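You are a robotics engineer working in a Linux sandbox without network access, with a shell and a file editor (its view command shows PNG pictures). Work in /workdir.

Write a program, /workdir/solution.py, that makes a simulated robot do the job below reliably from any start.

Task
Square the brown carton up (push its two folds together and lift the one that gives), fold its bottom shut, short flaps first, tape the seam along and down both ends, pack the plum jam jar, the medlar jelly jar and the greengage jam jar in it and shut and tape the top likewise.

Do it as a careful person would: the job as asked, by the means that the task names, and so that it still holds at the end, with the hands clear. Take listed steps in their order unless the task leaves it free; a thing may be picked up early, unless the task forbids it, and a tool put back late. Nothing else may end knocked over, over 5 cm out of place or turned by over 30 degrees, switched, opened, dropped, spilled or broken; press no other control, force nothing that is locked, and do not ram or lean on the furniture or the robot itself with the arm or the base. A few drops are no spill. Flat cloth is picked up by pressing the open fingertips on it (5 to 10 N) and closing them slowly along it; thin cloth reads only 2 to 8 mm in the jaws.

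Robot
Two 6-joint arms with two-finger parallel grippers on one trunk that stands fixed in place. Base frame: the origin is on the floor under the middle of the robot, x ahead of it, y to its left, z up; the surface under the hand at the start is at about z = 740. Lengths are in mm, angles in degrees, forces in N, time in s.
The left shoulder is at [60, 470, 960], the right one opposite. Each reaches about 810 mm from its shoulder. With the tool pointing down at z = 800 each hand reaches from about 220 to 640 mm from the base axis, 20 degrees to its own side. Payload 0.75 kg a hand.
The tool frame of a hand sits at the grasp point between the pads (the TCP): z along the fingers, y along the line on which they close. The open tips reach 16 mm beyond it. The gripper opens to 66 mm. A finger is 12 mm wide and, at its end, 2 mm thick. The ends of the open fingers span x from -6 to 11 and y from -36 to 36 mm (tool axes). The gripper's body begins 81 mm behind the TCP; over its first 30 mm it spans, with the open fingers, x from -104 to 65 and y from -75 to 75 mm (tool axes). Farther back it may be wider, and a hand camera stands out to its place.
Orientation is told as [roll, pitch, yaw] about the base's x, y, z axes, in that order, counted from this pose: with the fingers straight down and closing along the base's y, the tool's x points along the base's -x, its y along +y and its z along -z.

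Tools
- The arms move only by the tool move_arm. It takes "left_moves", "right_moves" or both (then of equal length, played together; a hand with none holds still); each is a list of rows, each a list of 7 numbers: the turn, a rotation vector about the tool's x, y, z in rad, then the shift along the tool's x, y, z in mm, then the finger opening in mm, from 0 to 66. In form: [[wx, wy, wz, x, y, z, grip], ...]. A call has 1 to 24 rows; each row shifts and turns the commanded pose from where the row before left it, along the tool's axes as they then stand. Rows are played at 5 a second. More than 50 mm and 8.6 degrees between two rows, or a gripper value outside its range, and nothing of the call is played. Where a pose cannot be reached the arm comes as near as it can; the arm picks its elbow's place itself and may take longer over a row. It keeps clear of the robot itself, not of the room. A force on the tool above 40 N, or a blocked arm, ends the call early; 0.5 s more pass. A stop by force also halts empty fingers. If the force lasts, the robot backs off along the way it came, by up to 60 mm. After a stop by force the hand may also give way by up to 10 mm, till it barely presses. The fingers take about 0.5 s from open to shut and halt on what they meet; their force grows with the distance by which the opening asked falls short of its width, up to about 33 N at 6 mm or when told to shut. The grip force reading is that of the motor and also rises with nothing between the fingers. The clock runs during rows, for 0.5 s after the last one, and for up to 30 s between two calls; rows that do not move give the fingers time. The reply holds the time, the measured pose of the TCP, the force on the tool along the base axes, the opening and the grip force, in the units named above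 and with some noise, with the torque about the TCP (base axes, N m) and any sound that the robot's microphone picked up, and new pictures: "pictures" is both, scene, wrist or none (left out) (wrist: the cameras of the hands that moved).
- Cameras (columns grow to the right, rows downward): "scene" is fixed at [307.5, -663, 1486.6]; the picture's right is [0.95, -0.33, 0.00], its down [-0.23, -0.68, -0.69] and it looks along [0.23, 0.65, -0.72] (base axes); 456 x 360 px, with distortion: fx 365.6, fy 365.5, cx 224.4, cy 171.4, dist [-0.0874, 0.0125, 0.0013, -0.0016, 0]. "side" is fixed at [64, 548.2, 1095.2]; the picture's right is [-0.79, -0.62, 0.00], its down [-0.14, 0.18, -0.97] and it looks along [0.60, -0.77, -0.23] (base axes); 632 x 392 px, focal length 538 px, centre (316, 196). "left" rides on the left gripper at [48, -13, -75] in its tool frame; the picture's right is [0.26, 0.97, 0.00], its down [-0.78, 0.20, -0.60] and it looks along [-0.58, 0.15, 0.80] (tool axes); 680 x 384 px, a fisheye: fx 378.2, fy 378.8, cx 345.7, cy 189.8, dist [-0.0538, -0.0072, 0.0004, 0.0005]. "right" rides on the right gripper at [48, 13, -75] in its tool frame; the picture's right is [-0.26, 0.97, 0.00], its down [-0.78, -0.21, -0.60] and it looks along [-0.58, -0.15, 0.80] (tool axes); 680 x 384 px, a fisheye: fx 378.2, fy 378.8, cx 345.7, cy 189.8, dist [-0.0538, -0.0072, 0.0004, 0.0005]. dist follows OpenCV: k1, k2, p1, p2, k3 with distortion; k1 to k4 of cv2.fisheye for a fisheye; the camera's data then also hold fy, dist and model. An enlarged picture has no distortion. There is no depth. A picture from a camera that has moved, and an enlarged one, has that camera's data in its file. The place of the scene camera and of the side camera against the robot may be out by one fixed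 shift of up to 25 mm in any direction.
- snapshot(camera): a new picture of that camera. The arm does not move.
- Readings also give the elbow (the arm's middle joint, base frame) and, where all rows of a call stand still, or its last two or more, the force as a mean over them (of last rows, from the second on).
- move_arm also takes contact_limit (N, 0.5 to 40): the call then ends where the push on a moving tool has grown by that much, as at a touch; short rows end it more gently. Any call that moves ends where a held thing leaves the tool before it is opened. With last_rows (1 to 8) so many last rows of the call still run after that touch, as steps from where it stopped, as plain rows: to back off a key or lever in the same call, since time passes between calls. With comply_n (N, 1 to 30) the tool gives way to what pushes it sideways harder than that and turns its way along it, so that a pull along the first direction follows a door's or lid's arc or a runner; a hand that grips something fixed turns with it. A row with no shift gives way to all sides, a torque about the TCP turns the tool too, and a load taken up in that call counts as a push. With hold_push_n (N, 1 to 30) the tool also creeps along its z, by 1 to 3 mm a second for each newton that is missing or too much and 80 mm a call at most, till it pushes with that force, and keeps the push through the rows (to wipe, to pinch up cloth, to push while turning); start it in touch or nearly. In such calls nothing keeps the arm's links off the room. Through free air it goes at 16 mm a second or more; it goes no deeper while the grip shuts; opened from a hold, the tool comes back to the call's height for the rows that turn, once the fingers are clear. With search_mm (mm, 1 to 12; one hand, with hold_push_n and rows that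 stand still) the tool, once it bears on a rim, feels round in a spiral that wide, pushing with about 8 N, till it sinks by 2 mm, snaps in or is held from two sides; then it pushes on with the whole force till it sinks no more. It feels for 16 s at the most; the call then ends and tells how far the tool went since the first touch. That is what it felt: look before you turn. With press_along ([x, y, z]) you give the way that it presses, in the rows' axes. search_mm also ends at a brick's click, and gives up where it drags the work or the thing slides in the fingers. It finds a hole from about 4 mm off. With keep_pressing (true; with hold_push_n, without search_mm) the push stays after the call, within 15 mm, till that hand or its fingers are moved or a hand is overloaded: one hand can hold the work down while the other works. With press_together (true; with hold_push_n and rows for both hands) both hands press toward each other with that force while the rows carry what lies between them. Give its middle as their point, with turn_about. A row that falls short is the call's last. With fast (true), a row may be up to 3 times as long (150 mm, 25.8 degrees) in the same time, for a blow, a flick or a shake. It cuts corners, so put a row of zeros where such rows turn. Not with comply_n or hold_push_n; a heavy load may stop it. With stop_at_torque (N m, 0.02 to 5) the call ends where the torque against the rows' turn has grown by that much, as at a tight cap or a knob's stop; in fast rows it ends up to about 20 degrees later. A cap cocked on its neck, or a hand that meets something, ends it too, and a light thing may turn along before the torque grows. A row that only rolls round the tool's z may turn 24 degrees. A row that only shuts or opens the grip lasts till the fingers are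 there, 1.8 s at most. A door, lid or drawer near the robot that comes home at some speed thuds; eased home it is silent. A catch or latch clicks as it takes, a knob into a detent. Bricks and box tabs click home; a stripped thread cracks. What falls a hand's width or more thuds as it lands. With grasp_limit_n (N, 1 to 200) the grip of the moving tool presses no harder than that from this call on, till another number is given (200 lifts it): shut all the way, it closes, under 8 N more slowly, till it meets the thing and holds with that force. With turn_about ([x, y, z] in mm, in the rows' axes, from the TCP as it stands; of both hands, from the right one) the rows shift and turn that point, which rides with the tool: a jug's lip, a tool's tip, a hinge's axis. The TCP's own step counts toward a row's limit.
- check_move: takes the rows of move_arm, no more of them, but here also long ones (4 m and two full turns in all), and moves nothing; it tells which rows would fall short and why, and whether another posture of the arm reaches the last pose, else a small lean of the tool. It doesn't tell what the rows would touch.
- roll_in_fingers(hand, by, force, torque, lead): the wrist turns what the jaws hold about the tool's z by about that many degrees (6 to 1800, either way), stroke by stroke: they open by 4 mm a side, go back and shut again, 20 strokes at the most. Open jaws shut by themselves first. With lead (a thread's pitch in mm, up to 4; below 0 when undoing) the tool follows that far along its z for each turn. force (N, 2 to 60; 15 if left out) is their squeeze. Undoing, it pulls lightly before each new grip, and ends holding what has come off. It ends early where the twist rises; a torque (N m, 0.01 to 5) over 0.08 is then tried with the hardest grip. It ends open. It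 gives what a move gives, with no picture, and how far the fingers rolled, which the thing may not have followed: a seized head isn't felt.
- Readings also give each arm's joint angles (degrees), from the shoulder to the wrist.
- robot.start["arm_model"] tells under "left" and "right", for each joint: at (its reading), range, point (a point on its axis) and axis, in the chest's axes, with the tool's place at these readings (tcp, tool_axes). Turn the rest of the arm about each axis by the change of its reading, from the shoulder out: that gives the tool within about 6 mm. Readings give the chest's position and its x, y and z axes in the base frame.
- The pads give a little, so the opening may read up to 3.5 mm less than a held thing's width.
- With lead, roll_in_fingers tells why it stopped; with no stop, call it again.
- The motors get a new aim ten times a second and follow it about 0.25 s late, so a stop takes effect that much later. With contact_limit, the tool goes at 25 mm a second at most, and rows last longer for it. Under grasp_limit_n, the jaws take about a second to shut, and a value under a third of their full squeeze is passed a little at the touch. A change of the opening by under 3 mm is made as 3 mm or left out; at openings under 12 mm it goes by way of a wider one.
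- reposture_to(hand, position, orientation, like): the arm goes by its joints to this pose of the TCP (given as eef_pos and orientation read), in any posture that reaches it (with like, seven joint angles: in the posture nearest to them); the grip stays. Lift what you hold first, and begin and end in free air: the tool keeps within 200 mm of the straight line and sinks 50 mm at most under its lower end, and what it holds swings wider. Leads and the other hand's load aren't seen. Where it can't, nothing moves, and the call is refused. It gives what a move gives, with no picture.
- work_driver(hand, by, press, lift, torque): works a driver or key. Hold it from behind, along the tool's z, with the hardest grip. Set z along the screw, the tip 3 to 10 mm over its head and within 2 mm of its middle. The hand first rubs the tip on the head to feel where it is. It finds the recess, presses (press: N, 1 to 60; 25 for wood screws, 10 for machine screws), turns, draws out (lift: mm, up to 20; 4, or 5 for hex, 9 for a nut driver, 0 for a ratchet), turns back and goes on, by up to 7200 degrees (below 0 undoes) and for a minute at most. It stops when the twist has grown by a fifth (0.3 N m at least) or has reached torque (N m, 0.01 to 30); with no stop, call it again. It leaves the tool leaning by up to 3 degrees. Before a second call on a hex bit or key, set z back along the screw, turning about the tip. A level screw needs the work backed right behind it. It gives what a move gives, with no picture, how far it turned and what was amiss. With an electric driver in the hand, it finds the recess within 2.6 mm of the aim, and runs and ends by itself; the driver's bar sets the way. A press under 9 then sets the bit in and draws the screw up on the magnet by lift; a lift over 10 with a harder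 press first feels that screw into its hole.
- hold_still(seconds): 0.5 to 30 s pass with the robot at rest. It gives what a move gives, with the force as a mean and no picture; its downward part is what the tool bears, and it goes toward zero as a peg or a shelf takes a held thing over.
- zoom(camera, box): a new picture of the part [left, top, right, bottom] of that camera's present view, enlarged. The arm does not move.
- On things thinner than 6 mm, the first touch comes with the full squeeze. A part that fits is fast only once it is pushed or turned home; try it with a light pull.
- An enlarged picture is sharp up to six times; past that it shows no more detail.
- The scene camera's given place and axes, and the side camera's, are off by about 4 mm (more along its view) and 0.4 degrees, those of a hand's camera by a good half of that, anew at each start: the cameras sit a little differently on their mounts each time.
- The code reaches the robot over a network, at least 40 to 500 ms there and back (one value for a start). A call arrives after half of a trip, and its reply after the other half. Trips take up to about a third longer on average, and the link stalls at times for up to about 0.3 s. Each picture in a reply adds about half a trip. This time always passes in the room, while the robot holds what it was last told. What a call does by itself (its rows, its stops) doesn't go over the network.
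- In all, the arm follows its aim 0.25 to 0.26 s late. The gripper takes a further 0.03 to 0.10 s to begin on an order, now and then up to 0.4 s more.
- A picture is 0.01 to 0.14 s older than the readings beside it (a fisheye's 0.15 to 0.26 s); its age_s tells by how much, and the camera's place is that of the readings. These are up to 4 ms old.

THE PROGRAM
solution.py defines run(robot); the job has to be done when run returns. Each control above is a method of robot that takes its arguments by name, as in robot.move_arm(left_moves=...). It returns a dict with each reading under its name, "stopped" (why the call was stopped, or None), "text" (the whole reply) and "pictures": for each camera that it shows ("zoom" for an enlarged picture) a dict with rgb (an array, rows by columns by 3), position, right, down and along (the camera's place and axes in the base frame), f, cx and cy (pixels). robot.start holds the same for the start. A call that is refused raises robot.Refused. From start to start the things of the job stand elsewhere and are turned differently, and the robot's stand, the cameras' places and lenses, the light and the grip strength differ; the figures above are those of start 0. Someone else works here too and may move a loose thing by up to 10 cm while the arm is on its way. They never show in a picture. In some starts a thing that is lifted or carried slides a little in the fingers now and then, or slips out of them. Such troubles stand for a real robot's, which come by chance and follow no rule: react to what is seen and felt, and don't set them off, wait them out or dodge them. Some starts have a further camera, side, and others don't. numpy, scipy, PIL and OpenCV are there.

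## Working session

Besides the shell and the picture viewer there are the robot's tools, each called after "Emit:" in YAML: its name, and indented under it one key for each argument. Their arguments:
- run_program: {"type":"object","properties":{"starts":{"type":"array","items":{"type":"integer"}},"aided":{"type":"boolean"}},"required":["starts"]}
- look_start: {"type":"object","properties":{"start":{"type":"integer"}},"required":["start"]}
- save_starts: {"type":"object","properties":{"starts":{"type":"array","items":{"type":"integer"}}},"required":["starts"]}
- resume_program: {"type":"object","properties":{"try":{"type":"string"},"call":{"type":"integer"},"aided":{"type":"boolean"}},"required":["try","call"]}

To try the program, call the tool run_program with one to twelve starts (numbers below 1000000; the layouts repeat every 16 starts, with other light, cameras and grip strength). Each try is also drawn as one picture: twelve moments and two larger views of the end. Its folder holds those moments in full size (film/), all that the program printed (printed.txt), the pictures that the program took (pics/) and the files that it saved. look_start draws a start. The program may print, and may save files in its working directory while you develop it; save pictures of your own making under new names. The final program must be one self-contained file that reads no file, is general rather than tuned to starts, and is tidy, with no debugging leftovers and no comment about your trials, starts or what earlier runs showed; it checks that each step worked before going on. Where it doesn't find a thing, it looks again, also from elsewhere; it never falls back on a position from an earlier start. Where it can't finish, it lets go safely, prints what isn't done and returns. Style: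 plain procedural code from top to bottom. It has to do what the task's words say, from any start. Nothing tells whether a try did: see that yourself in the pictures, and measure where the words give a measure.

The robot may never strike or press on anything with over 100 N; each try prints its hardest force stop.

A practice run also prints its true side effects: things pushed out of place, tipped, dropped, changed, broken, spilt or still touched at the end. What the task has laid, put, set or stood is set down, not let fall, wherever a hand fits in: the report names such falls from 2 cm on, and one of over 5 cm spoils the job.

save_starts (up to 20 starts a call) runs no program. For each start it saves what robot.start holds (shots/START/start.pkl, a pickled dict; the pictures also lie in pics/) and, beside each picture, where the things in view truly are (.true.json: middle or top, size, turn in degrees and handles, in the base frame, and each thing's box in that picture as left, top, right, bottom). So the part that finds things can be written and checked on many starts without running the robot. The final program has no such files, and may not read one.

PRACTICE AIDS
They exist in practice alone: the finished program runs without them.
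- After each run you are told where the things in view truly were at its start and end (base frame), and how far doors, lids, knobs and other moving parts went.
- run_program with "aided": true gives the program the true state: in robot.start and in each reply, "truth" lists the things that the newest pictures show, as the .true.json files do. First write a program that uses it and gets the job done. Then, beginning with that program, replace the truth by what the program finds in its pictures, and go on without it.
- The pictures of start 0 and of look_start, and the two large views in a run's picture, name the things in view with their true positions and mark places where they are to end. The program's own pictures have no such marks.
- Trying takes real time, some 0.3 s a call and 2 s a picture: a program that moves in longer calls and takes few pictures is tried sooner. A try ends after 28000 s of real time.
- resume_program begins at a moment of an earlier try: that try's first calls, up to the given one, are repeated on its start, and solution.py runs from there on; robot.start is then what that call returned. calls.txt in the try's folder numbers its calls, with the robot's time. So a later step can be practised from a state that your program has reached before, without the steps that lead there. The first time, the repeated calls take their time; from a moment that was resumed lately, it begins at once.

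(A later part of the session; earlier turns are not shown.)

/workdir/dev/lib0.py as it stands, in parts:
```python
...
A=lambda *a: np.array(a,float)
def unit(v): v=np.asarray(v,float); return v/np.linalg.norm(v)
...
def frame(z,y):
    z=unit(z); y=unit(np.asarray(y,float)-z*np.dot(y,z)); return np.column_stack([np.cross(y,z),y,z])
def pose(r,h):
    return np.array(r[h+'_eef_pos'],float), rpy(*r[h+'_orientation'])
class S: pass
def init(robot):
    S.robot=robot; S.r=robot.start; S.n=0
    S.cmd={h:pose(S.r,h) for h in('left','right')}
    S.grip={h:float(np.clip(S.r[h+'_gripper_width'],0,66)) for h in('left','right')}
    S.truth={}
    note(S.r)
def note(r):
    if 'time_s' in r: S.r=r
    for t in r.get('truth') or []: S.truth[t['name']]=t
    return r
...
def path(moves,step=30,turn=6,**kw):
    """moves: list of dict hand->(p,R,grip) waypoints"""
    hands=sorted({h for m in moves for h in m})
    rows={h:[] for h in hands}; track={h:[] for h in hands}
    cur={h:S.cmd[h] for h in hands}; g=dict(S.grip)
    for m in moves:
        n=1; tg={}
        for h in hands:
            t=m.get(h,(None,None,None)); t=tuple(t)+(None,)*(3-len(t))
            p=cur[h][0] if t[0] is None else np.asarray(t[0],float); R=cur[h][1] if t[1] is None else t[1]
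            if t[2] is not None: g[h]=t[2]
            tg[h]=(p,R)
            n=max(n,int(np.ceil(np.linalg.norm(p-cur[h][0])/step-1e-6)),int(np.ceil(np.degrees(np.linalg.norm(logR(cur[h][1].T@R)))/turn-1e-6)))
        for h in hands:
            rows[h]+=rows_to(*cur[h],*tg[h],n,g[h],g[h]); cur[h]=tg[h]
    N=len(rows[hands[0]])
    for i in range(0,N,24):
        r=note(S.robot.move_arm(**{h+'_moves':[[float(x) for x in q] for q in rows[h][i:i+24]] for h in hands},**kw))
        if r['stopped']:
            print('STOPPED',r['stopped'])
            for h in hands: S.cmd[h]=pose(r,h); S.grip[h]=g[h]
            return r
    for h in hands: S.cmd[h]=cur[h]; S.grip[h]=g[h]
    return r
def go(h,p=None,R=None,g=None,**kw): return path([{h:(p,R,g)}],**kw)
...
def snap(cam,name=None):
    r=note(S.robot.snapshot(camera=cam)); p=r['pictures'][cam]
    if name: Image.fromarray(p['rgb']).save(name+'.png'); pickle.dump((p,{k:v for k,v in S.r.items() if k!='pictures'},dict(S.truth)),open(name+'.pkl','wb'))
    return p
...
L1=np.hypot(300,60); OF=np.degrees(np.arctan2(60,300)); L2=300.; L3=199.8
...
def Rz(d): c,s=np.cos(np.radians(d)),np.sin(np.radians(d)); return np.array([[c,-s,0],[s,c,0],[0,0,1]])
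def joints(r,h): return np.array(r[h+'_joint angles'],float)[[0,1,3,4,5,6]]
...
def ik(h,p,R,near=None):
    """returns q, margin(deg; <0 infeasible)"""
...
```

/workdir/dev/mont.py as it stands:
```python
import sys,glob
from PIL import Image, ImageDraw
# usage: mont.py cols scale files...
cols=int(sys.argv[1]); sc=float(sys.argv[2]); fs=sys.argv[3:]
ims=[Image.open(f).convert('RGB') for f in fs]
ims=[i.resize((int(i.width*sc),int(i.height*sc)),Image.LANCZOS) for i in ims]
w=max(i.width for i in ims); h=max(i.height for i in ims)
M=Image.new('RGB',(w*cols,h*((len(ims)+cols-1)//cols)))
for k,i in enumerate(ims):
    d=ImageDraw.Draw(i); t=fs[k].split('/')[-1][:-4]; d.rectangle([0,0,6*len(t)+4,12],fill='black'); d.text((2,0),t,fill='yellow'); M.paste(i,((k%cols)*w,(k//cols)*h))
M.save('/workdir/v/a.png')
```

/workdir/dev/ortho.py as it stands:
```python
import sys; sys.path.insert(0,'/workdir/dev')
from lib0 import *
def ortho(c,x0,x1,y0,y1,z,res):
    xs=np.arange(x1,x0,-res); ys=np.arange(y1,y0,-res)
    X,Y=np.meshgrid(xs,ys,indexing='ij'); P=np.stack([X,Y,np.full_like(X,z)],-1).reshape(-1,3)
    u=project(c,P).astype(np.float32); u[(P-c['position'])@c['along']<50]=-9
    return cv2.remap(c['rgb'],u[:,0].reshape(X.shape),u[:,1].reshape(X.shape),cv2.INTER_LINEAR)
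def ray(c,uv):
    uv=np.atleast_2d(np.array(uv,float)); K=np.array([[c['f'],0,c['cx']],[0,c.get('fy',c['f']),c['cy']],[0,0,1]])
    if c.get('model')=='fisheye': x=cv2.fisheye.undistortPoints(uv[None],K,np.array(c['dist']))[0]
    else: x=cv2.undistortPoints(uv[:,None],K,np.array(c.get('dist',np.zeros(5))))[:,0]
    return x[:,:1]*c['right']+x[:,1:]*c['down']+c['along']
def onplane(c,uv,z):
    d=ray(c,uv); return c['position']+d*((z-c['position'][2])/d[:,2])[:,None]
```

View /workdir/v/a.png

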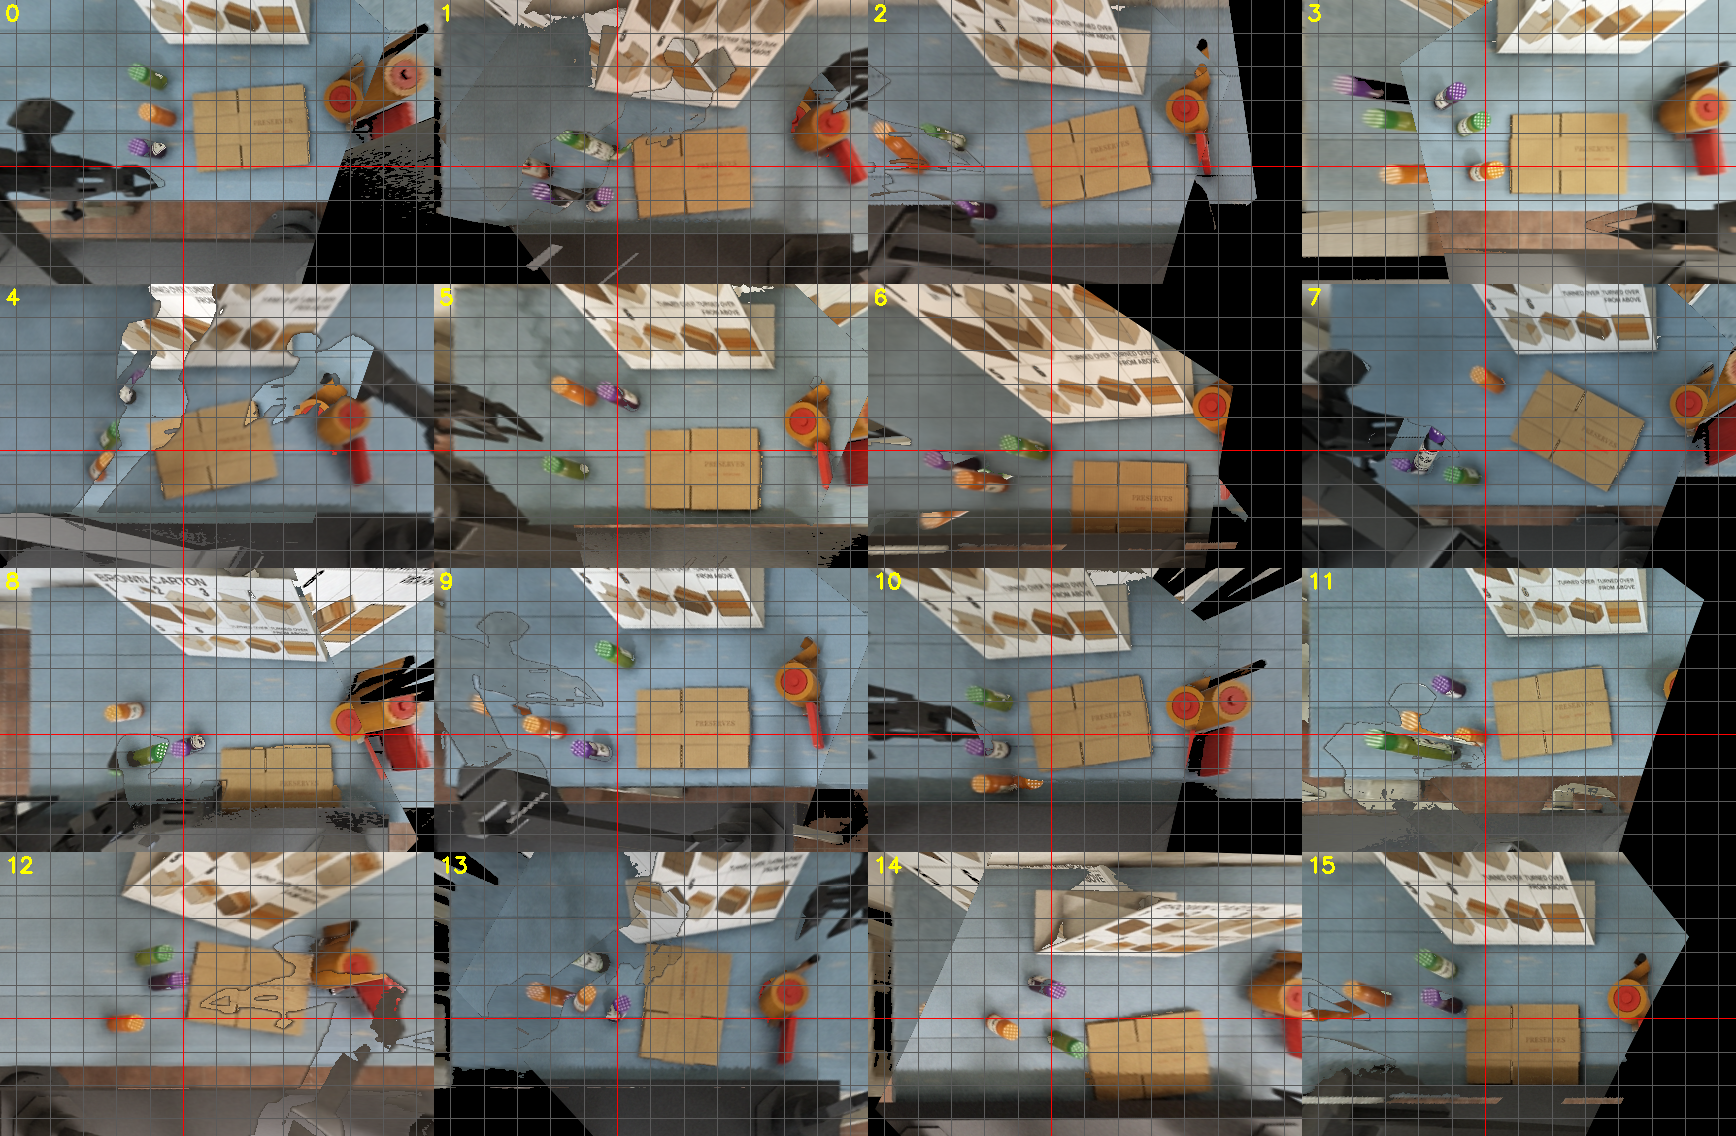

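View /workdir/v/b.png

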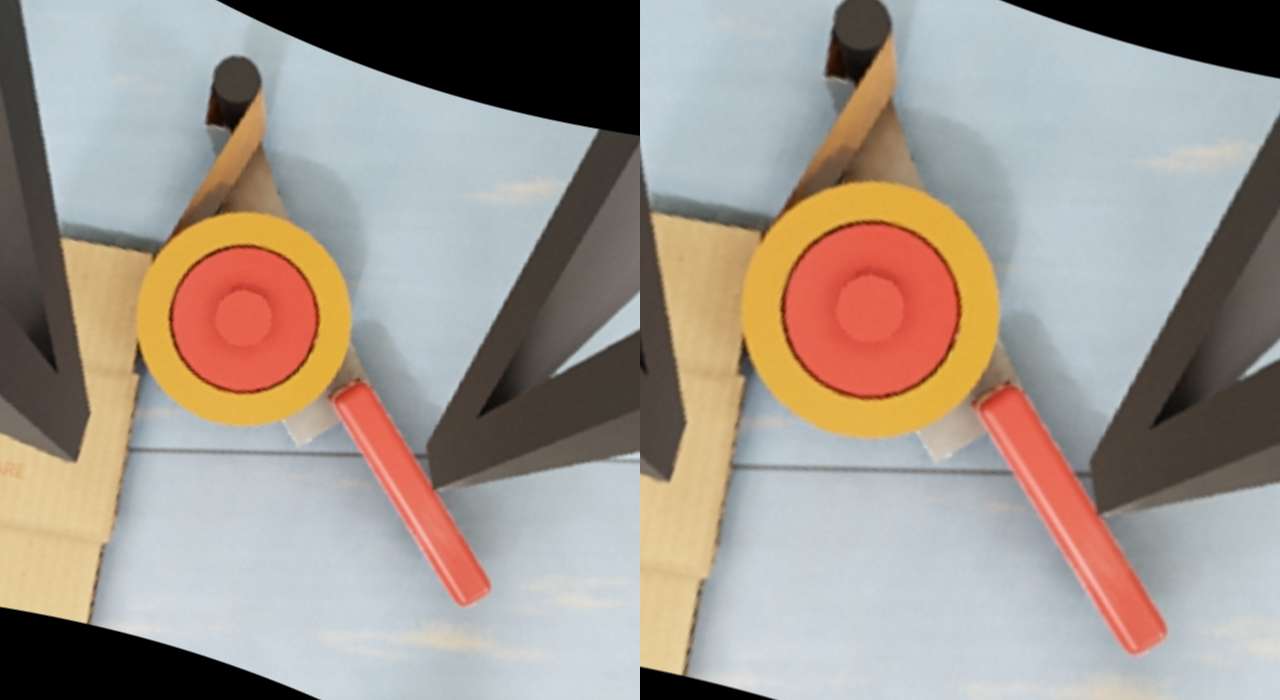

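```bash
cd /workdir
cat >> dev/lib0.py <<'E'
TIP=A(2.5,0,16)
def tip(h,pt,R,g=None,off=TIP): return (np.asarray(pt,float)-R@off,R,g)
def angles():
    T=S.truth; o=''
    for k in ['left wall','right wall','back wall']+[a+' '+b+' flap' for b in('bottom','top') for a in('left','right','front','back')]:
        t=T.get('brown carton '+k); o+=' %s=%s'%(''.join(w[0] for w in k.split()[:2]),'?' if t is None else int(t['now']))
    c=T.get('brown carton',{}); i=T.get('brown carton inside',{})
    return o+' c=%s yaw=%s tilt=%s in=%s'%(c.get('centre'),c.get('yaw'),c.get('tilt'),i.get('top'))
def obs(tag,cam='scene',hs=('left','right')):
    S.truth={}; snap(cam,'%02d_%s'%(S.n,tag)); S.n+=1
    print(tag,'t',S.r['time_s'],angles())
    for h in hs: print('    ',h[0],'err',pose(S.r,h)[0]-S.cmd[h][0],'F',np.array(S.r[h+'_ft_force']),'w',S.r[h+'_gripper_width'])
Z=A(0,0,1)
def check(h,p,R):
    q,m=ik(h,p,R,near=joints(S.r,h))
    if m<1: print('UNREACH',h,p,q,m)
    return q
E
cat > dev/e2.py <<'E'
def run(robot):
    init(robot)
    c=A(429,-66,740); yaw=-78; eL=Rz(yaw)[:,0]; eT=Rz(yaw)[:,1]
    FL=c-100*eL; CR=c+100*eL
    def Rt(s,t): return frame(s*eL*np.sin(np.radians(t))-Z*np.cos(np.radians(t)),-s*eT*1.0*-1)
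    RL=Rt(1,45); RR=Rt(-1,25)
    print(RL,RR)
    pl=FL-30*eL; pr=CR+170*eL
    L=tip('left',pl+80*Z,RL,66); Rr=tip('right',pr+80*Z,RR,66)
    print(check('left',*L[:2]),check('right',*Rr[:2]))
    path([{'left':L,'right':Rr}]); obs('above')
    path([{'left':tip('left',pl-2*Z,RL),'right':tip('right',pr-2*Z,RR)}],step=10); obs('down')
    path([{'left':tip('left',FL+3*eL-0*Z,RL),'right':tip('right',CR+135*eL+0*Z,RR)}],step=5); obs('touch')
    prev=0
    for a in (10,20,40,60,80,100,115):
        mv=[]
        for b in np.arange(prev+5,a+1,5):
            f=CR+140*(eL*np.cos(np.radians(b))+Z*np.sin(np.radians(b)))-6*eL-6*Z*b/90
            mv.append({'right':tip('right',f,Rt(-1,25-30*b/115))})
        path(mv,step=6); prev=a; obs('a%d'%a)
    go('right',S.cmd['right'][0]+70*eL+30*Z,step=6); obs('rel')
    robot.hold_still(seconds=10); obs('rel10')
E
cat dev/lib0.py dev/e2.py > solution.py
```

```text
(no output)
```

Emit:
run_program:
  starts: [2]
  aided: true

```text
start 2: the program ran to its end; ended at 45 s after 24 calls; force stops 1, the hardest at 43 N; side effects: none; picture: runs/005_start2/film.png
truly, at the start (base frame, mm): brown carton middle [429.0, -66.0, 742.0], turned -78.0 degrees; plum jam jar middle [284.0, 167.0, 772.0], turned -147.0 degrees; brown carton inside top [388.0, -75.0, 813.0], turned -78.0 degrees; medlar jelly jar middle [421.0, 375.0, 772.0], turned 125.0 degrees; greengage jam jar middle [491.0, 258.0, 772.0], turned -63.0 degrees; brown carton left bottom flap middle [345.0, -53.0, 748.0], turned to 0.0 degrees (shut 90.0, open 0.0); brown carton front bottom flap middle [347.0, -83.0, 742.0], turned to 0.0 degrees (shut 90.0, open 0.0); brown carton left wall middle [423.0, -36.0, 748.0], turned to 2.0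 degrees (shut 90.0, open 0.0); brown carton left top flap middle [501.0, -20.0, 748.0], turned to 0.0 degrees (shut 90.0, open 0.0); brown carton front top flap middle [511.0, -48.0, 742.0], turned to 0.0 degrees (shut 90.0, open 0.0); brown carton back bottom flap middle [377.0, -220.0, 751.0], turned to 0.0 degrees (shut 90.0, open 0.0); brown carton back wall middle [458.0, -203.0, 751.0], turned to 178.0 degrees (shut 90.0, open 0.0); brown carton right bottom flap middle [387.0, -249.0, 744.0], turned to -0.0 degrees (shut 90.0, open 0.0); brown carton right wall middle [465.0, -232.0, 744.0], turned to 2.0 degrees (shut 90.0, open 0.0); brown carton back top flap middle [540.0, -185.0, 751.0], turned to 0.0 degrees (shut 90.0, open 0.0); leaflet middle [753.0, -96.0, 873.0], turned -97.0 degrees
truly, at the end (base frame, mm): brown carton middle [431.0, -58.0, 742.0], turned -80.0 degrees; plum jam jar middle [284.0, 167.0, 772.0], turned -147.0 degrees; brown carton inside top [390.0, -65.0, 813.0], turned -80.0 degrees; medlar jelly jar middle [421.0, 375.0, 772.0], turned 125.0 degrees; greengage jam jar middle [491.0, 258.0, 772.0], turned -63.0 degrees; brown carton left wall middle [426.0, -28.0, 748.0], turned to 2.0 degrees (shut 90.0, open 0.0); brown carton left bottom flap middle [347.0, -42.0, 748.0], turned to 0.0 degrees (shut 90.0, open 0.0); brown carton left top flap middle [505.0, -15.0, 748.0], turned to 0.0 degrees (shut 90.0, open 0.0); brown carton back wall middle [455.0, -196.0, 751.0], turned to 178.0 degrees (shut 90.0, open 0.0); brown carton front bottom flap middle [348.0, -72.0, 742.0], turned to 0.0 degrees (shut 90.0, open 0.0); brown carton front top flap middle [514.0, -44.0, 742.0], turned to 0.0 degrees (shut 90.0, open 0.0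); brown carton right wall middle [460.0, -226.0, 744.0], turned to 2.0 degrees (shut 90.0, open 0.0); brown carton back bottom flap middle [372.0, -210.0, 751.0], turned to 0.0 degrees (shut 90.0, open 0.0); brown carton back top flap middle [537.0, -182.0, 751.0], turned to 0.0 degrees (shut 90.0, open 0.0); brown carton right bottom flap middle [381.0, -239.0, 744.0], turned to -0.0 degrees (shut 90.0, open 0.0); leaflet middle [753.0, -96.0, 873.0], turned -97.0 degrees
truly, parts that move: brown carton left bottom flap turns from 90 (shut) to 0 (open) degrees: 0 at the start, 0 to 0 on the way, 0 at the end; brown carton front bottom flap turns from 90 (shut) to 0 (open) degrees: 0 at the start, 0 to 0 on the way, 0 at the end; brown carton left wall turns from 90 (shut) to 0 (open) degrees: 2 at the start, 2 to 2 on the way, 2 at the end; brown carton left top flap turns from 90 (shut) to 0 (open) degrees: 0 at the start, 0 to 0 on the way, 0 at the end; brown carton front top flap turns from 90 (shut) to 0 (open) degrees: 0 at the start, 0 to 0 on the way, 0 at the end; brown carton back bottom flap turns from 90 (shut) to 0 (open) degrees: 0 at the start, 0 to 0 on the way, 0 at the end; brown carton back wall turns from 90 (shut) to 0 (open) degrees: 178 at the start, 178 to 178 on the way, 178 at the end; brown carton right bottom flap turns from 90 (shut) to 0 (open) degrees: -0 at the start, -0 to -0 on the way, -0 at the end
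ings are from after the stop); the commanded pose is now the measured one
touch t 8.9  lw=2 rw=? bw=178 lb=0 rb=0 fb=0 bb=0 lt=0 rt=? ft=0 bt=0 c=[429.0, -66.0, 742.0] yaw=-78.0 tilt=0 in=[388.0, -75.0, 813.0]
     l err [0. 0. 0.] F [-0.4 -0.4  0.7] w 65.9
     r err [0. 0. 0.] F [0.4 0.8 5.2] w 65.9
a10 t 11.8  lw=2 rw=? bw=178 lb=0 rb=0 fb=0 bb=0 lt=0 rt=? ft=0 bt=0 c=[431.0, -58.0, 742.0] yaw=-80.0 tilt=0 in=[390.0, -65.0, 813.0]
     l err [-0.1  0.1  0.1] F [ 1.  -0.6  0.1] w 65.9
     r err [-1.  -2.  -7.3] F [ 3.5 -0.1 -2.4] w 65.9
a20 t 14.0  lw=2 rw=? bw=178 lb=0 rb=0 fb=0 bb=0 lt=0 rt=? ft=0 bt=0 c=[431.0, -58.0, 742.0] yaw=-80.0 tilt=0 in=[390.0, -65.0, 813.0]
     l err [-0.2  0.1  0.1] F [ 0.1 -1.3 -0.7] w 65.9
     r err [-2.9 -2.7 -8.2] F [ 1.9  0.8 -2.8] w 65.9
a40 t 17.4  lw=2 rw=2 bw=178 lb=0 rb=0 fb=0 bb=0 lt=0 rt=? ft=0 bt=0 c=[431.0, -58.0, 742.0] yaw=-80.0 tilt=0 in=[390.0, -65.0, 813.0]
     l err [-0.2  0.2  0.1] F [ 0.1 -0.6  0.4] w 65.9
     r err [ -4.9  -3.7 -10.1] F [-1.  -0.3 -2.9] w 65.9
a60 t 20.8  lw=2 rw=2 bw=178 lb=0 rb=0 fb=0 bb=0 lt=0 rt=? ft=0 bt=0 c=[431.0, -58.0, 742.0] yaw=-80.0 tilt=0 in=[390.0, -65.0, 813.0]
     l err [-0.2  0.2  0.1] F [ 0.1 -0.3  0.6] w 65.9
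     r err [ -3.5  -3.6 -10.1] F [-0.6 -0.5 -2.8] w 65.9
a80 t 24.2  lw=2 rw=2 bw=178 lb=0 rb=0 fb=0 bb=0 lt=0 rt=? ft=0 bt=0 c=[431.0, -58.0, 742.0] yaw=-80.0 tilt=0 in=[390.0, -65.0, 813.0]
     l err [-0.2  0.3  0.1] F [-0.6  0.5  0.2] w 65.9
     r err [-2.7 -3.3 -0.3] F [-5.2 -3.5 -0.2] w 65.9
a100 t 27.7  lw=2 rw=2 bw=178 lb=0 rb=0 fb=0 bb=0 lt=0 rt=? ft=0 bt=0 c=[431.0, -58.0, 742.0] yaw=-80.0 tilt=0 in=[390.0, -65.0, 813.0]
     l err [-0.2  0.4  0.1] F [-0.1 -0.4  0.1] w 65.9
     r err [-1.9 -2.9  0.9] F [-4.5 -4.7 -0.2] w 65.9
a115 t 30.5  lw=2 rw=2 bw=178 lb=0 rb=0 fb=0 bb=0 lt=0 rt=? ft=0 bt=0 c=[431.0, -58.0, 742.0] yaw=-80.0 tilt=0 in=[390.0, -65.0, 813.0]
     l err [-0.1  0.4  0.2] F [-1.  -0.3 -0.4] w 65.9
     r err [-0.7 -4.   0.3] F [-4.2 -4.7 -0.6] w 65.9
rel t 34.1  lw=2 rw=2 bw=178 lb=0 rb=0 fb=0 bb=0 lt=0 rt=? ft=0 bt=0 c=[431.0, -58.0, 742.0] yaw=-80.0 tilt=0 in=[390.0, -65.0, 813.0]
     l err [-0.1  0.4  0.2] F [-0.1  0.1 -0.2] w 65.9
     r err [-1.9 -0.4 -9.3] F [ 5.9  5.5 -0.6] w 65.9
rel10 t 34.1  lw=2 rw=2 bw=178 lb=0 rb=0 fb=0 bb=0 lt=0 rt=? ft=0 bt=0 c=[431.0, -58.0, 742.0] yaw=-80.0 tilt=0 in=[390.0, -65.0, 813.0]
     l err [-0.1  0.4  0.2] F [-0.1  0.1 -0.2] w 65.9
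     r err [-1.9 -0.4 -9.3] F [ 5.9  5.5 -0.6] w 65.9
```

```bash
cd /workdir/runs/005_start2; head -20 printed.txt | cut -c1-400; python3 ../../dev/mont.py 3 1 00_*.png 01_*.png 02_*.png
```

```text
[[-0.1  1.   0.1]
 [ 0.7  0.2 -0.7]
 [-0.7  0.  -0.7]] [[ 0.2 -1.  -0.1]
 [-0.9 -0.2  0.4]
 [-0.4 -0.  -0.9]]
[  40.1   29.4  107.1 -100.7  -26.3   73. ] [   6.8   30.    95.3 -151.1  -60.5   69.1]
above t 4.2  lw=2 rw=? bw=178 lb=0 rb=0 fb=0 bb=0 lt=0 rt=? ft=0 bt=0 c=[429.0, -66.0, 742.0] yaw=-78.0 tilt=0 in=[388.0, -75.0, 813.0]
     l err [ 0.7  4.4 -1.1] F [-4.2  2.2  1.9] w 65.9
     r err [-4.   1.4 -1.6] F [-5.2 -1.3  0.1] w 65.9
down t 7.0  lw=2 rw=? bw=178 lb=0 rb=0 fb=0 bb=0 lt=0 rt=? ft=0 bt=0 c=[429.0, -66.0, 742.0] yaw=-78.0 tilt=0 in=[388.0, -75.0, 813.0]
     l err [1.3 3.5 8.4] F [-12.7  17.1  21.3] w 65.9
     r err [-0.3  2.3  4.2] F [-2.4 -1.6  5.7] w 65.9
STOPPED stopped in row 5 (left hand): the force on the tool passed its limit at 43 N (the readings are from after the stop); the commanded pose is now the measured one
touch t 8.9  lw=2 rw=? bw=178 lb=0 rb=0 fb=0 bb=0 lt=0 rt=? ft=0 bt=0 c=[429.0, -66.0, 742.0] yaw=-78.0 tilt=0 in=[388.0, -75.0, 813.0]
     l err [0. 0. 0.] F [-0.4 -0.4  0.7] w 65.9
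     r err [0. 0. 0.] F [0.4 0.8 5.2] w 65.9
a10 t 11.8  lw=2 rw=? bw=178 lb=0 rb=0 fb=0 bb=0 lt=0 rt=? ft=0 bt=0 c=[431.0, -58.0, 742.0] yaw=-80.0 tilt=0 in=[390.0, -65.0, 813.0]
     l err [-0.1  0.1  0.1] F [ 1.  -0.6  0.1] w 65.9
     r err [-1.  -2.  -7.3] F [ 3.5 -0.1 -2.4] w 65.9
a20 t 14.0  lw=2 rw=? bw=178 lb=0 rb=0 fb=0 bb=0 lt=0 rt=? ft=0 bt=0 c=[431.0, -58.0, 742.0] yaw=-80.0 tilt=0 in=[390.0, -65.0, 813.0]
```

View /workdir/v/a.png

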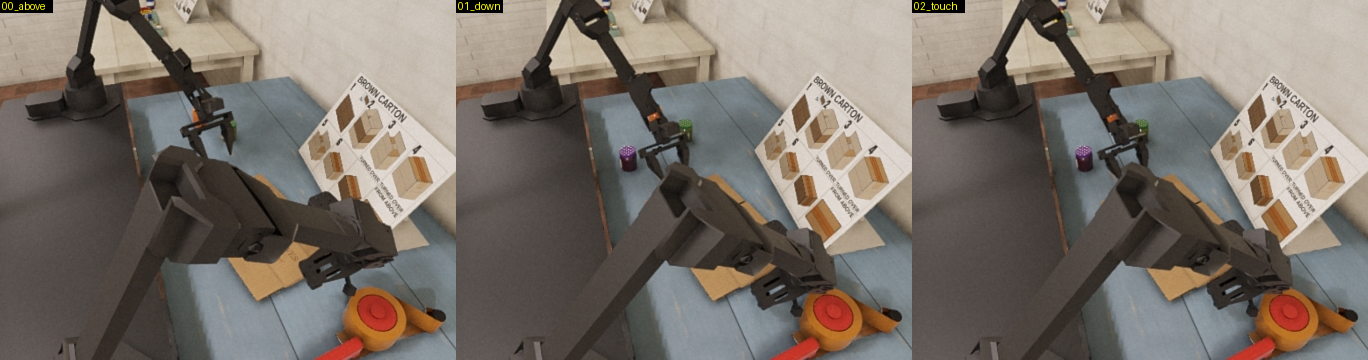

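```bash
cd /workdir; cat >> dev/lib0.py <<'E'
import builtins
_log=open('log.txt','w')
def print(*a,**k): builtins.print(*a,**k,file=_log,flush=True)
def lowest(R,g):
    pts=np.array([[x,y*(g/2+2),16] for x in(-6,11) for y in(-1,1)]); return (pts@R.T)[:,2].min()
def touch(h,d,dist,lim=4,step=3):
    r=go(h,S.cmd[h][0]+unit(d)*dist,step=step,contact_limit=lim); p,R=pose(r,h)
    print('touch',h,p,'low %.1f'%(p[2]+lowest(R,S.grip[h])),'F',r[h+'_ft_force'],r['stopped'] is not None)
    return p
E
sed -i "s/print('STOPPED',r\['stopped'\])/print('STOPPED',r['stopped'][:110])/" dev/lib0.py
cat > dev/e2.py <<'E'
def run(robot):
    init(robot)
    c=A(429,-66,740); yaw=-78; eL=Rz(yaw)[:,0]; eT=Rz(yaw)[:,1]
    FL=c-100*eL; CR=c+100*eL
    def Rt(s,t): return frame(s*eL*np.sin(np.radians(t))-Z*np.cos(np.radians(t)),s*eT)
    RL=Rt(1,40); RR=Rt(-1,20)
    pl=FL-12*eL; pr=CR+152*eL
    path([{'left':tip('left',pl+80*Z,RL,66),'right':tip('right',pr+80*Z,RR,66)}])
    path([{'left':tip('left',pl+25*Z,RL),'right':tip('right',pr+25*Z,RR)}],step=10); obs('above','side')
    touch('left',-Z,35); touch('right',-Z,35); obs('down','side')
    dz=(S.cmd['right'][0]+S.cmd['right'][1]@TIP)[2]-740; print(dz)
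    path([{'right':tip('right',CR+125*eL+(dz+2)*Z,RR)}],step=4); obs('touch','side')
    prev=0
    for a in (10,20,40,60,80,100,115):
        mv=[]
        for b in np.arange(prev+5,a+1,5):
            f=CR+140*(eL*np.cos(np.radians(b))+Z*np.sin(np.radians(b)))-15*eL+dz*Z-20*Z*b/90
            mv.append({'right':tip('right',f,Rt(-1,20-25*b/115))})
        path(mv,step=6); prev=a; obs('a%d'%a,'side')
    go('right',S.cmd['right'][0]+70*eL+30*Z,step=6); obs('rel','side')
    note(robot.hold_still(seconds=10)); obs('rel10','side')
E
cat dev/lib0.py dev/e2.py > solution.py
```

```text
(no output)
```

Emit:
run_program:
  starts: [2]
  aided: true

```text
start 2: the program ran to its end; ended at 53 s after 27 calls; force stops 0; side effects: none; picture: runs/006_start2/film.png
truly, at the start (base frame, mm): brown carton middle [429.0, -66.0, 742.0], turned -78.0 degrees; plum jam jar middle [284.0, 167.0, 772.0], turned -147.0 degrees; brown carton inside top [388.0, -75.0, 813.0], turned -78.0 degrees; medlar jelly jar middle [421.0, 375.0, 772.0], turned 125.0 degrees; greengage jam jar middle [491.0, 258.0, 772.0], turned -63.0 degrees; brown carton left bottom flap middle [345.0, -53.0, 748.0], turned to 0.0 degrees (shut 90.0, open 0.0); brown carton front bottom flap middle [347.0, -83.0, 742.0], turned to 0.0 degrees (shut 90.0, open 0.0); brown carton left wall middle [423.0, -36.0, 748.0], turned to 2.0 degrees (shut 90.0, open 0.0); brown carton left top flap middle [501.0, -20.0, 748.0], turned to 0.0 degrees (shut 90.0, open 0.0); brown carton front top flap middle [511.0, -48.0, 742.0], turned to 0.0 degrees (shut 90.0, open 0.0); brown carton back bottom flap middle [377.0, -220.0, 751.0], turned to 0.0 degrees (shut 90.0, open 0.0); brown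 carton back wall middle [458.0, -203.0, 751.0], turned to 178.0 degrees (shut 90.0, open 0.0); brown carton right bottom flap middle [387.0, -249.0, 744.0], turned to -0.0 degrees (shut 90.0, open 0.0); brown carton right wall middle [465.0, -232.0, 744.0], turned to 2.0 degrees (shut 90.0, open 0.0); brown carton back top flap middle [540.0, -185.0, 751.0], turned to 0.0 degrees (shut 90.0, open 0.0); leaflet middle [753.0, -96.0, 873.0], turned -97.0 degrees
truly, at the end (base frame, mm): brown carton middle [440.0, -47.0, 742.0], turned -76.0 degrees; plum jam jar middle [284.0, 167.0, 772.0], turned -147.0 degrees; brown carton inside top [399.0, -57.0, 814.0], turned -76.0 degrees; medlar jelly jar middle [421.0, 375.0, 772.0], turned 125.0 degrees; greengage jam jar middle [491.0, 258.0, 772.0], turned -63.0 degrees; brown carton left wall middle [433.0, -18.0, 748.0], turned to 2.0 degrees (shut 90.0, open 0.0); brown carton left bottom flap middle [355.0, -37.0, 748.0], turned to 0.2 degrees (shut 90.0, open 0.0); brown carton left top flap middle [511.0, 1.0, 748.0], turned to 0.2 degrees (shut 90.0, open 0.0); brown carton back wall middle [473.0, -183.0, 751.0], turned to 178.0 degrees (shut 90.0, open 0.0); brown carton front bottom flap middle [359.0, -67.0, 742.0], turned to -0.1 degrees (shut 90.0, open 0.0); brown carton front top flap middle [522.0, -27.0, 742.0], turned to 0.0 degrees (shut 90.0, open 0.0); brown carton back bottom flap middle [392.0, -203.0, 750.0], turned to 0.2 degrees (shut 90.0, open 0.0); brown carton right wall middle [480.0, -212.0, 744.0], turned to 2.0 degrees (shut 90.0, open 0.0); brown carton right bottom flap middle [403.0, -231.0, 744.0], turned to 0.1 degrees (shut 90.0, open 0.0); brown carton back top flap middle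 [555.0, -163.0, 750.0], turned to 0.4 degrees (shut 90.0, open 0.0); leaflet middle [753.0, -96.0, 873.0], turned -97.0 degrees
truly, parts that move: brown carton left bottom flap turns from 90 (shut) to 0 (open) degrees: 0 at the start, 0 to 0.2 on the way, 0.2 at the end; brown carton front bottom flap turns from 90 (shut) to 0 (open) degrees: 0 at the start, -0.1 to 0 on the way, -0.1 at the end; brown carton left wall turns from 90 (shut) to 0 (open) degrees: 2 at the start, 2 to 2 on the way, 2 at the end; brown carton left top flap turns from 90 (shut) to 0 (open) degrees: 0 at the start, 0 to 0.2 on the way, 0.2 at the end; brown carton front top flap turns from 90 (shut) to 0 (open) degrees: 0 at the start, 0 to 0 on the way, 0 at the end; brown carton back bottom flap turns from 90 (shut) to 0 (open) degrees: 0 at the start, 0 to 0.2 on the way, 0.2 at the end; brown carton back wall turns from 90 (shut) to 0 (open) degrees: 178 at the start, 178 to 178 on the way, 178 at the end; brown carton right bottom flap turns from 90 (shut) to 0 (open) degrees: -0 at the start, -0 to 0.1 on the way, 0.1 at the end
```

```bash
cd /workdir; cat > dev/last.sh <<'E'
cd /workdir/runs/$(ls /workdir/runs | sort -n | tail -1)
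E
. dev/last.sh; pwd; cat log.txt | sed 's/ lb=.*bt=[0-9?-]*//' | cut -c1-200; python3 ../../dev/mont.py 3 0.8 02_*.png 04_*.png 06_*.png 07_*.png 09_*.png 11_*.png
```

```text
/workdir/runs/006_start2
above t 6.1  lw=2 rw=2 bw=178 c=[429.0, -66.0, 742.0] yaw=-78.0 tilt=0 in=[388.0, -75.0, 813.0]
     l err [0.4 3.8 0.1] F [-2.9  1.9  2. ] w 65.9
     r err [1.1 3.2 4. ] F [1.4 0.2 1.9] w 65.9
STOPPED stopped in row 10 (left hand): the force on the tool changed by as much as was asked; the commanded pose now l
touch left [404.5  55.2 758.4] low 738.7 F [-1.1, 0.2, 1.1] True
STOPPED stopped in row 12 (right hand): the force on the tool changed by as much as was asked; the commanded pose now 
touch right [ 483.3 -313.1  758.3] low 739.0 F [-0.4, -0.5, 2.3] True
down t 12.2  lw=2 rw=2 bw=178 c=[429.0, -66.0, 742.0] yaw=-78.0 tilt=0 in=[388.0, -75.0, 813.0]
     l err [-0.1  0.   0. ] F [-0.3  0.6  1.8] w 65.9
     r err [0. 0. 0.] F [-0.4 -0.5  2.3] w 65.9
2.450667330612305
touch t 14.6  lw=2 rw=2 bw=178 c=[430.0, -52.0, 742.0] yaw=-80.0 tilt=0 in=[388.0, -60.0, 814.0]
     l err [-0.1  0.   0.1] F [0.1 0.4 1. ] w 65.9
     r err [-0.2 -5.3 -2.5] F [-0.5 -0.7 -0.4] w 65.9
a10 t 16.5  lw=2 rw=2 bw=178 c=[429.0, -53.0, 746.0] yaw=-80.0 tilt=2 in=[387.0, -57.0, 818.0]
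     l err [0.  0.  0.1] F [-0.6  0.3  1.4] w 65.9
     r err [-1.5 -7.7 -9.1] F [ 3.2 -1.9 -3.4] w 65.9
a20 t 18.3  lw=2 rw=2 bw=178 c=[429.0, -52.0, 752.0] yaw=-80.0 tilt=6 in=[386.0, -52.0, 823.0]
     l err [0.  0.2 0.1] F [-1.9  2.6  2.1] w 65.9
     r err [ -0.3 -12.8  -9.7] F [ 0.1 -4.7 -3.5] w 65.9
a40 t 20.9  lw=2 rw=2 bw=178 c=[430.0, -50.0, 763.0] yaw=-80.0 tilt=12 in=[386.0, -43.0, 833.0]
     l err [0.2 0.5 0.1] F [-2.8  4.1  4.1] w 65.9
     r err [  9.2 -30.5 -10.9] F [ 2.  -9.5 -1. ] w 65.9
a60 t 23.5  lw=2 rw=2 bw=178 c=[433.0, -45.0, 771.0] yaw=-78.0 tilt=17 in=[387.0, -34.0, 840.0]
     l err [ 0.8  1.6 -0.1] F [-4.2  7.4  7.7] w 65.9
     r err [ 25.6 -57.7  -8.6] F [  4.4 -17.1   1.1] w 65.9
STOPPED stopped in row 5 (right hand): the arm was blocked (hand on something outside); the commanded pose is now the 
a80 t 25.5  lw=2 rw=2 bw=178 c=[434.0, -44.0, 774.0] yaw=-77.0 tilt=19 in=[388.0, -31.0, 842.0]
     l err [1.  1.9 0.2] F [0.3 0.1 1.8] w 65.9
     r err [0. 0. 0.] F [ 3.4  0.8 -0.1] w 65.9
STOPPED stopped in row 16 (right hand): the arm was blocked (hand on something outside); the commanded pose is now the
a100 t 29.6  lw=2 rw=2 bw=178 c=[440.0, -44.0, 749.0] yaw=-76.0 tilt=4 in=[397.0, -49.0, 821.0]
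     l err [4.2 6.  0.3] F [-0.4  0.   2. ] w 65.9
     r err [0. 0. 0.] F [3.5 0.5 1.1] w 65.9
a115 t 38.0  lw=2 rw=2 bw=178 c=[440.0, -47.0, 742.0] yaw=-76.0 tilt=0 in=[399.0, -57.0, 814.0]
     l err [4.4 5.9 0.4] F [-0.5 -0.5  0.2] w 65.9
     r err [ 0.4 -1.4  2.6] F [-4.7 -6.5  0. ] w 65.9
rel t 41.7  lw=2 rw=2 bw=178 c=[440.0, -47.0, 742.0] yaw=-76.0 tilt=0 in=[399.0, -57.0, 814.0]
     l err [4.4 5.9 0.4] F [0.2 0.3 0.4] w 65.9
     r err [-1.6  1.7 -7.9] F [ 6.5  5.1 -1. ] w 65.9
rel10 t 52.7  lw=2 rw=2 bw=178 c=[440.0, -47.0, 742.0] yaw=-76.0 tilt=0 in=[399.0, -57.0, 814.0]
     l err [4.5 5.9 0.4] F [-0.5  0.8  0. ] w 65.9
     r err [-1.7  0.7 -6.9] F [ 3.7  3.4 -0.6] w 65.9
```

View /workdir/v/a.png

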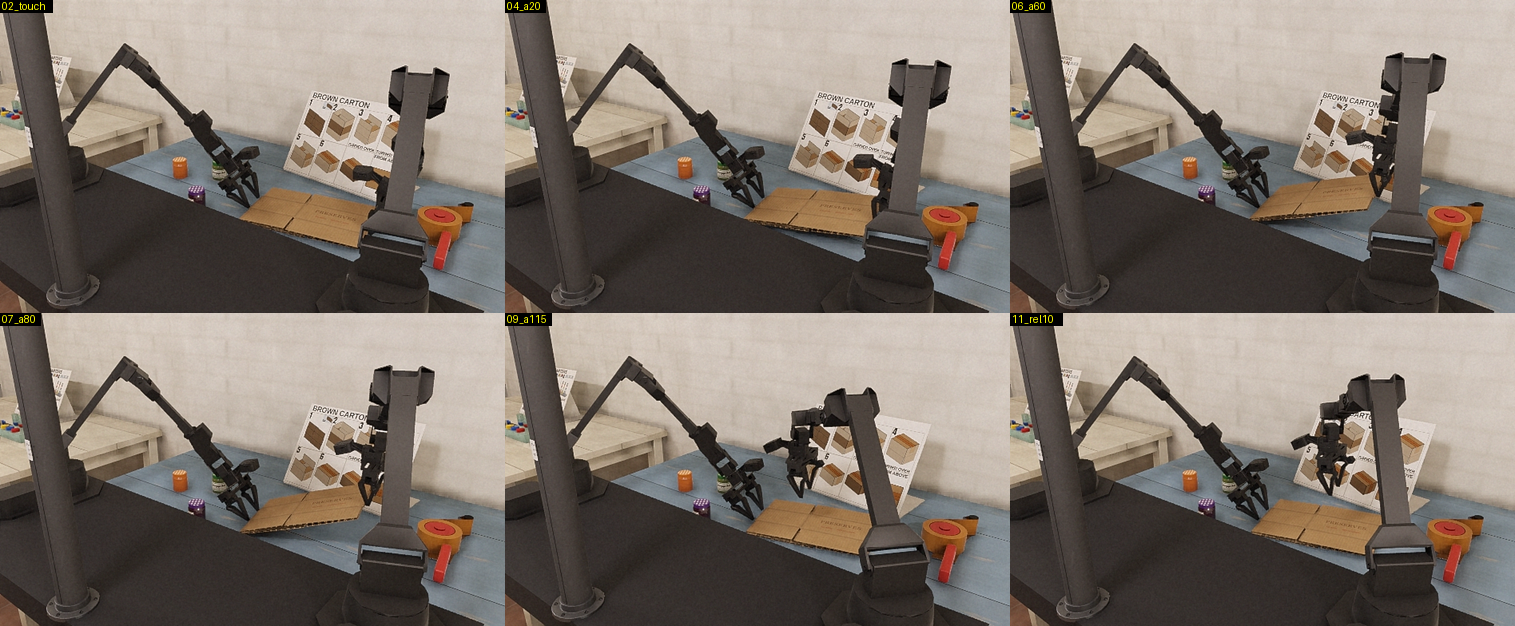

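```bash
cd /workdir; cat > dev/e2.py <<'E'
def run(robot):
    init(robot)
    c=A(429,-66,740); yaw=-78
    for tl,tr in ((18,45),(45,45)):
        eL=Rz(yaw)[:,0]; eT=Rz(yaw)[:,1]; FL=c-100*eL; CR=c+100*eL
        def Rt(s,t): return frame(s*eL*np.sin(np.radians(t))-Z*np.cos(np.radians(t)),s*eT)
        RL=Rt(1,tl); RR=Rt(-1,tr)
        pl=FL-12*eL; pr=CR+155*eL
        path([{'left':tip('left',pl+60*Z,RL,66),'right':tip('right',pr+60*Z,RR,30)}])
        path([{'left':tip('left',pl+25*Z,RL),'right':tip('right',pr+25*Z,RR)}],step=10)
        touch('left',-Z,35); touch('right',-Z,35); go('left',S.cmd['left'][0]-5*Z)
        go('right',S.cmd['right'][0]-30*eL+2*Z,step=4); obs('touch','side')
        go('right',S.cmd['right'][0]-15*eL+15*Z,step=4); obs('touch','side')
        for i in range(5):
            r=go('right',S.cmd['right'][0]-12*eL+3*Z,step=4); obs('p','side'); print(S.truth['brown carton left wall']['now'])
            if r['stopped']: break
        p=pose(S.r,'right')[0]
        go('right',A(p[0],p[1],768)+5*eL,step=5); go('right',S.cmd['right'][0]+25*eL+10*Z,step=5); obs('rel','side')
        path([{h:(S.cmd[h][0]+50*Z,) for h in('left','right')}])
        c=A(*S.truth['brown carton']['centre'][:2],740); yaw=S.truth['brown carton']['yaw']
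E
cat dev/lib0.py dev/e2.py > solution.py
```

```text
(no output)
```

Emit:
run_program:
  starts: [2]
  aided: true

```text
start 2: the program ran to its end; ended at 59 s after 46 calls; force stops 0; side effects: none; picture: runs/007_start2/film.png
truly, at the start (base frame, mm): brown carton middle [429.0, -66.0, 742.0], turned -78.0 degrees; plum jam jar middle [284.0, 167.0, 772.0], turned -147.0 degrees; brown carton inside top [388.0, -75.0, 813.0], turned -78.0 degrees; medlar jelly jar middle [421.0, 375.0, 772.0], turned 125.0 degrees; greengage jam jar middle [491.0, 258.0, 772.0], turned -63.0 degrees; brown carton left bottom flap middle [345.0, -53.0, 748.0], turned to 0.0 degrees (shut 90.0, open 0.0); brown carton front bottom flap middle [347.0, -83.0, 742.0], turned to 0.0 degrees (shut 90.0, open 0.0); brown carton left wall middle [423.0, -36.0, 748.0], turned to 2.0 degrees (shut 90.0, open 0.0); brown carton left top flap middle [501.0, -20.0, 748.0], turned to 0.0 degrees (shut 90.0, open 0.0); brown carton front top flap middle [511.0, -48.0, 742.0], turned to 0.0 degrees (shut 90.0, open 0.0); brown carton back bottom flap middle [377.0, -220.0, 751.0], turned to 0.0 degrees (shut 90.0, open 0.0); brown carton back wall middle [458.0, -203.0, 751.0], turned to 178.0 degrees (shut 90.0, open 0.0); brown carton right bottom flap middle [387.0, -249.0, 744.0], turned to -0.0 degrees (shut 90.0, open 0.0); brown carton right wall middle [465.0, -232.0, 744.0], turned to 2.0 degrees (shut 90.0, open 0.0); brown carton back top flap middle [540.0, -185.0, 751.0], turned to 0.0 degrees (shut 90.0, open 0.0); leaflet middle [753.0, -96.0, 873.0], turned -97.0 degrees
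truly, at the end (base frame, mm): brown carton middle [430.0, -51.0, 742.0], turned -79.0 degrees; plum jam jar middle [284.0, 167.0, 772.0], turned -147.0 degrees; brown carton inside top [389.0, -59.0, 813.0], turned -79.0 degrees; medlar jelly jar middle [421.0, 375.0, 772.0], turned 125.0 degrees; greengage jam jar middle [491.0, 258.0, 772.0], turned -63.0 degrees; brown carton right wall middle [463.0, -218.0, 744.0], turned to 2.0 degrees (shut 90.0, open 0.0); brown carton back wall middle [457.0, -188.0, 751.0], turned to 178.0 degrees (shut 90.0, open 0.0); brown carton left wall middle [424.0, -21.0, 748.0], turned to 2.0 degrees (shut 90.0, open 0.0); brown carton right bottom flap middle [385.0, -233.0, 744.0], turned to -0.0 degrees (shut 90.0, open 0.0); brown carton right top flap middle [542.0, -202.0, 744.0], turned to -0.0 degrees (shut 90.0, open 0.0); brown carton left bottom flap middle [346.0, -37.0, 748.0], turned to 0.0 degrees (shut 90.0, open 0.0); brown carton back bottom flap middle [375.0, -204.0, 751.0], turned to 0.0 degrees (shut 90.0, open 0.0); brown carton left top flap middle [503.0, -6.0, 748.0], turned to 0.0 degrees (shut 90.0, open 0.0); brown carton back top flap middle [540.0, -172.0, 751.0], turned to 0.0 degrees (shut 90.0, open 0.0); brown carton front bottom flap middle [348.0, -67.0, 742.0], turned to 0.0 degrees (shut 90.0, open 0.0); brown carton front top flap middle [512.0, -34.0, 742.0], turned to 0.0 degrees (shut 90.0, open 0.0)
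truly, parts that move: brown carton left bottom flap turns from 90 (shut) to 0 (open) degrees: 0 at the start, 0 to 0 on the way, 0 at the end; brown carton front bottom flap turns from 90 (shut) to 0 (open) degrees: 0 at the start, 0 to 0 on the way, 0 at the end; brown carton left wall turns from 90 (shut) to 0 (open) degrees: 2 at the start, 2 to 2 on the way, 2 at the end; brown carton left top flap turns from 90 (shut) to 0 (open) degrees: 0 at the start, 0 to 0 on the way, 0 at the end; brown carton front top flap turns from 90 (shut) to 0 (open) degrees: 0 at the start, 0 to 0 on the way, 0 at the end; brown carton back bottom flap turns from 90 (shut) to 0 (open) degrees: 0 at the start, 0 to 0 on the way, 0 at the end; brown carton back wall turns from 90 (shut) to 0 (open) degrees: 178 at the start, 178 to 178 on the way, 178 at the end; brown carton right bottom flap turns from 90 (shut) to 0 (open) degrees: -0 at the start, -0 to -0 on the way, -0 at the end
```

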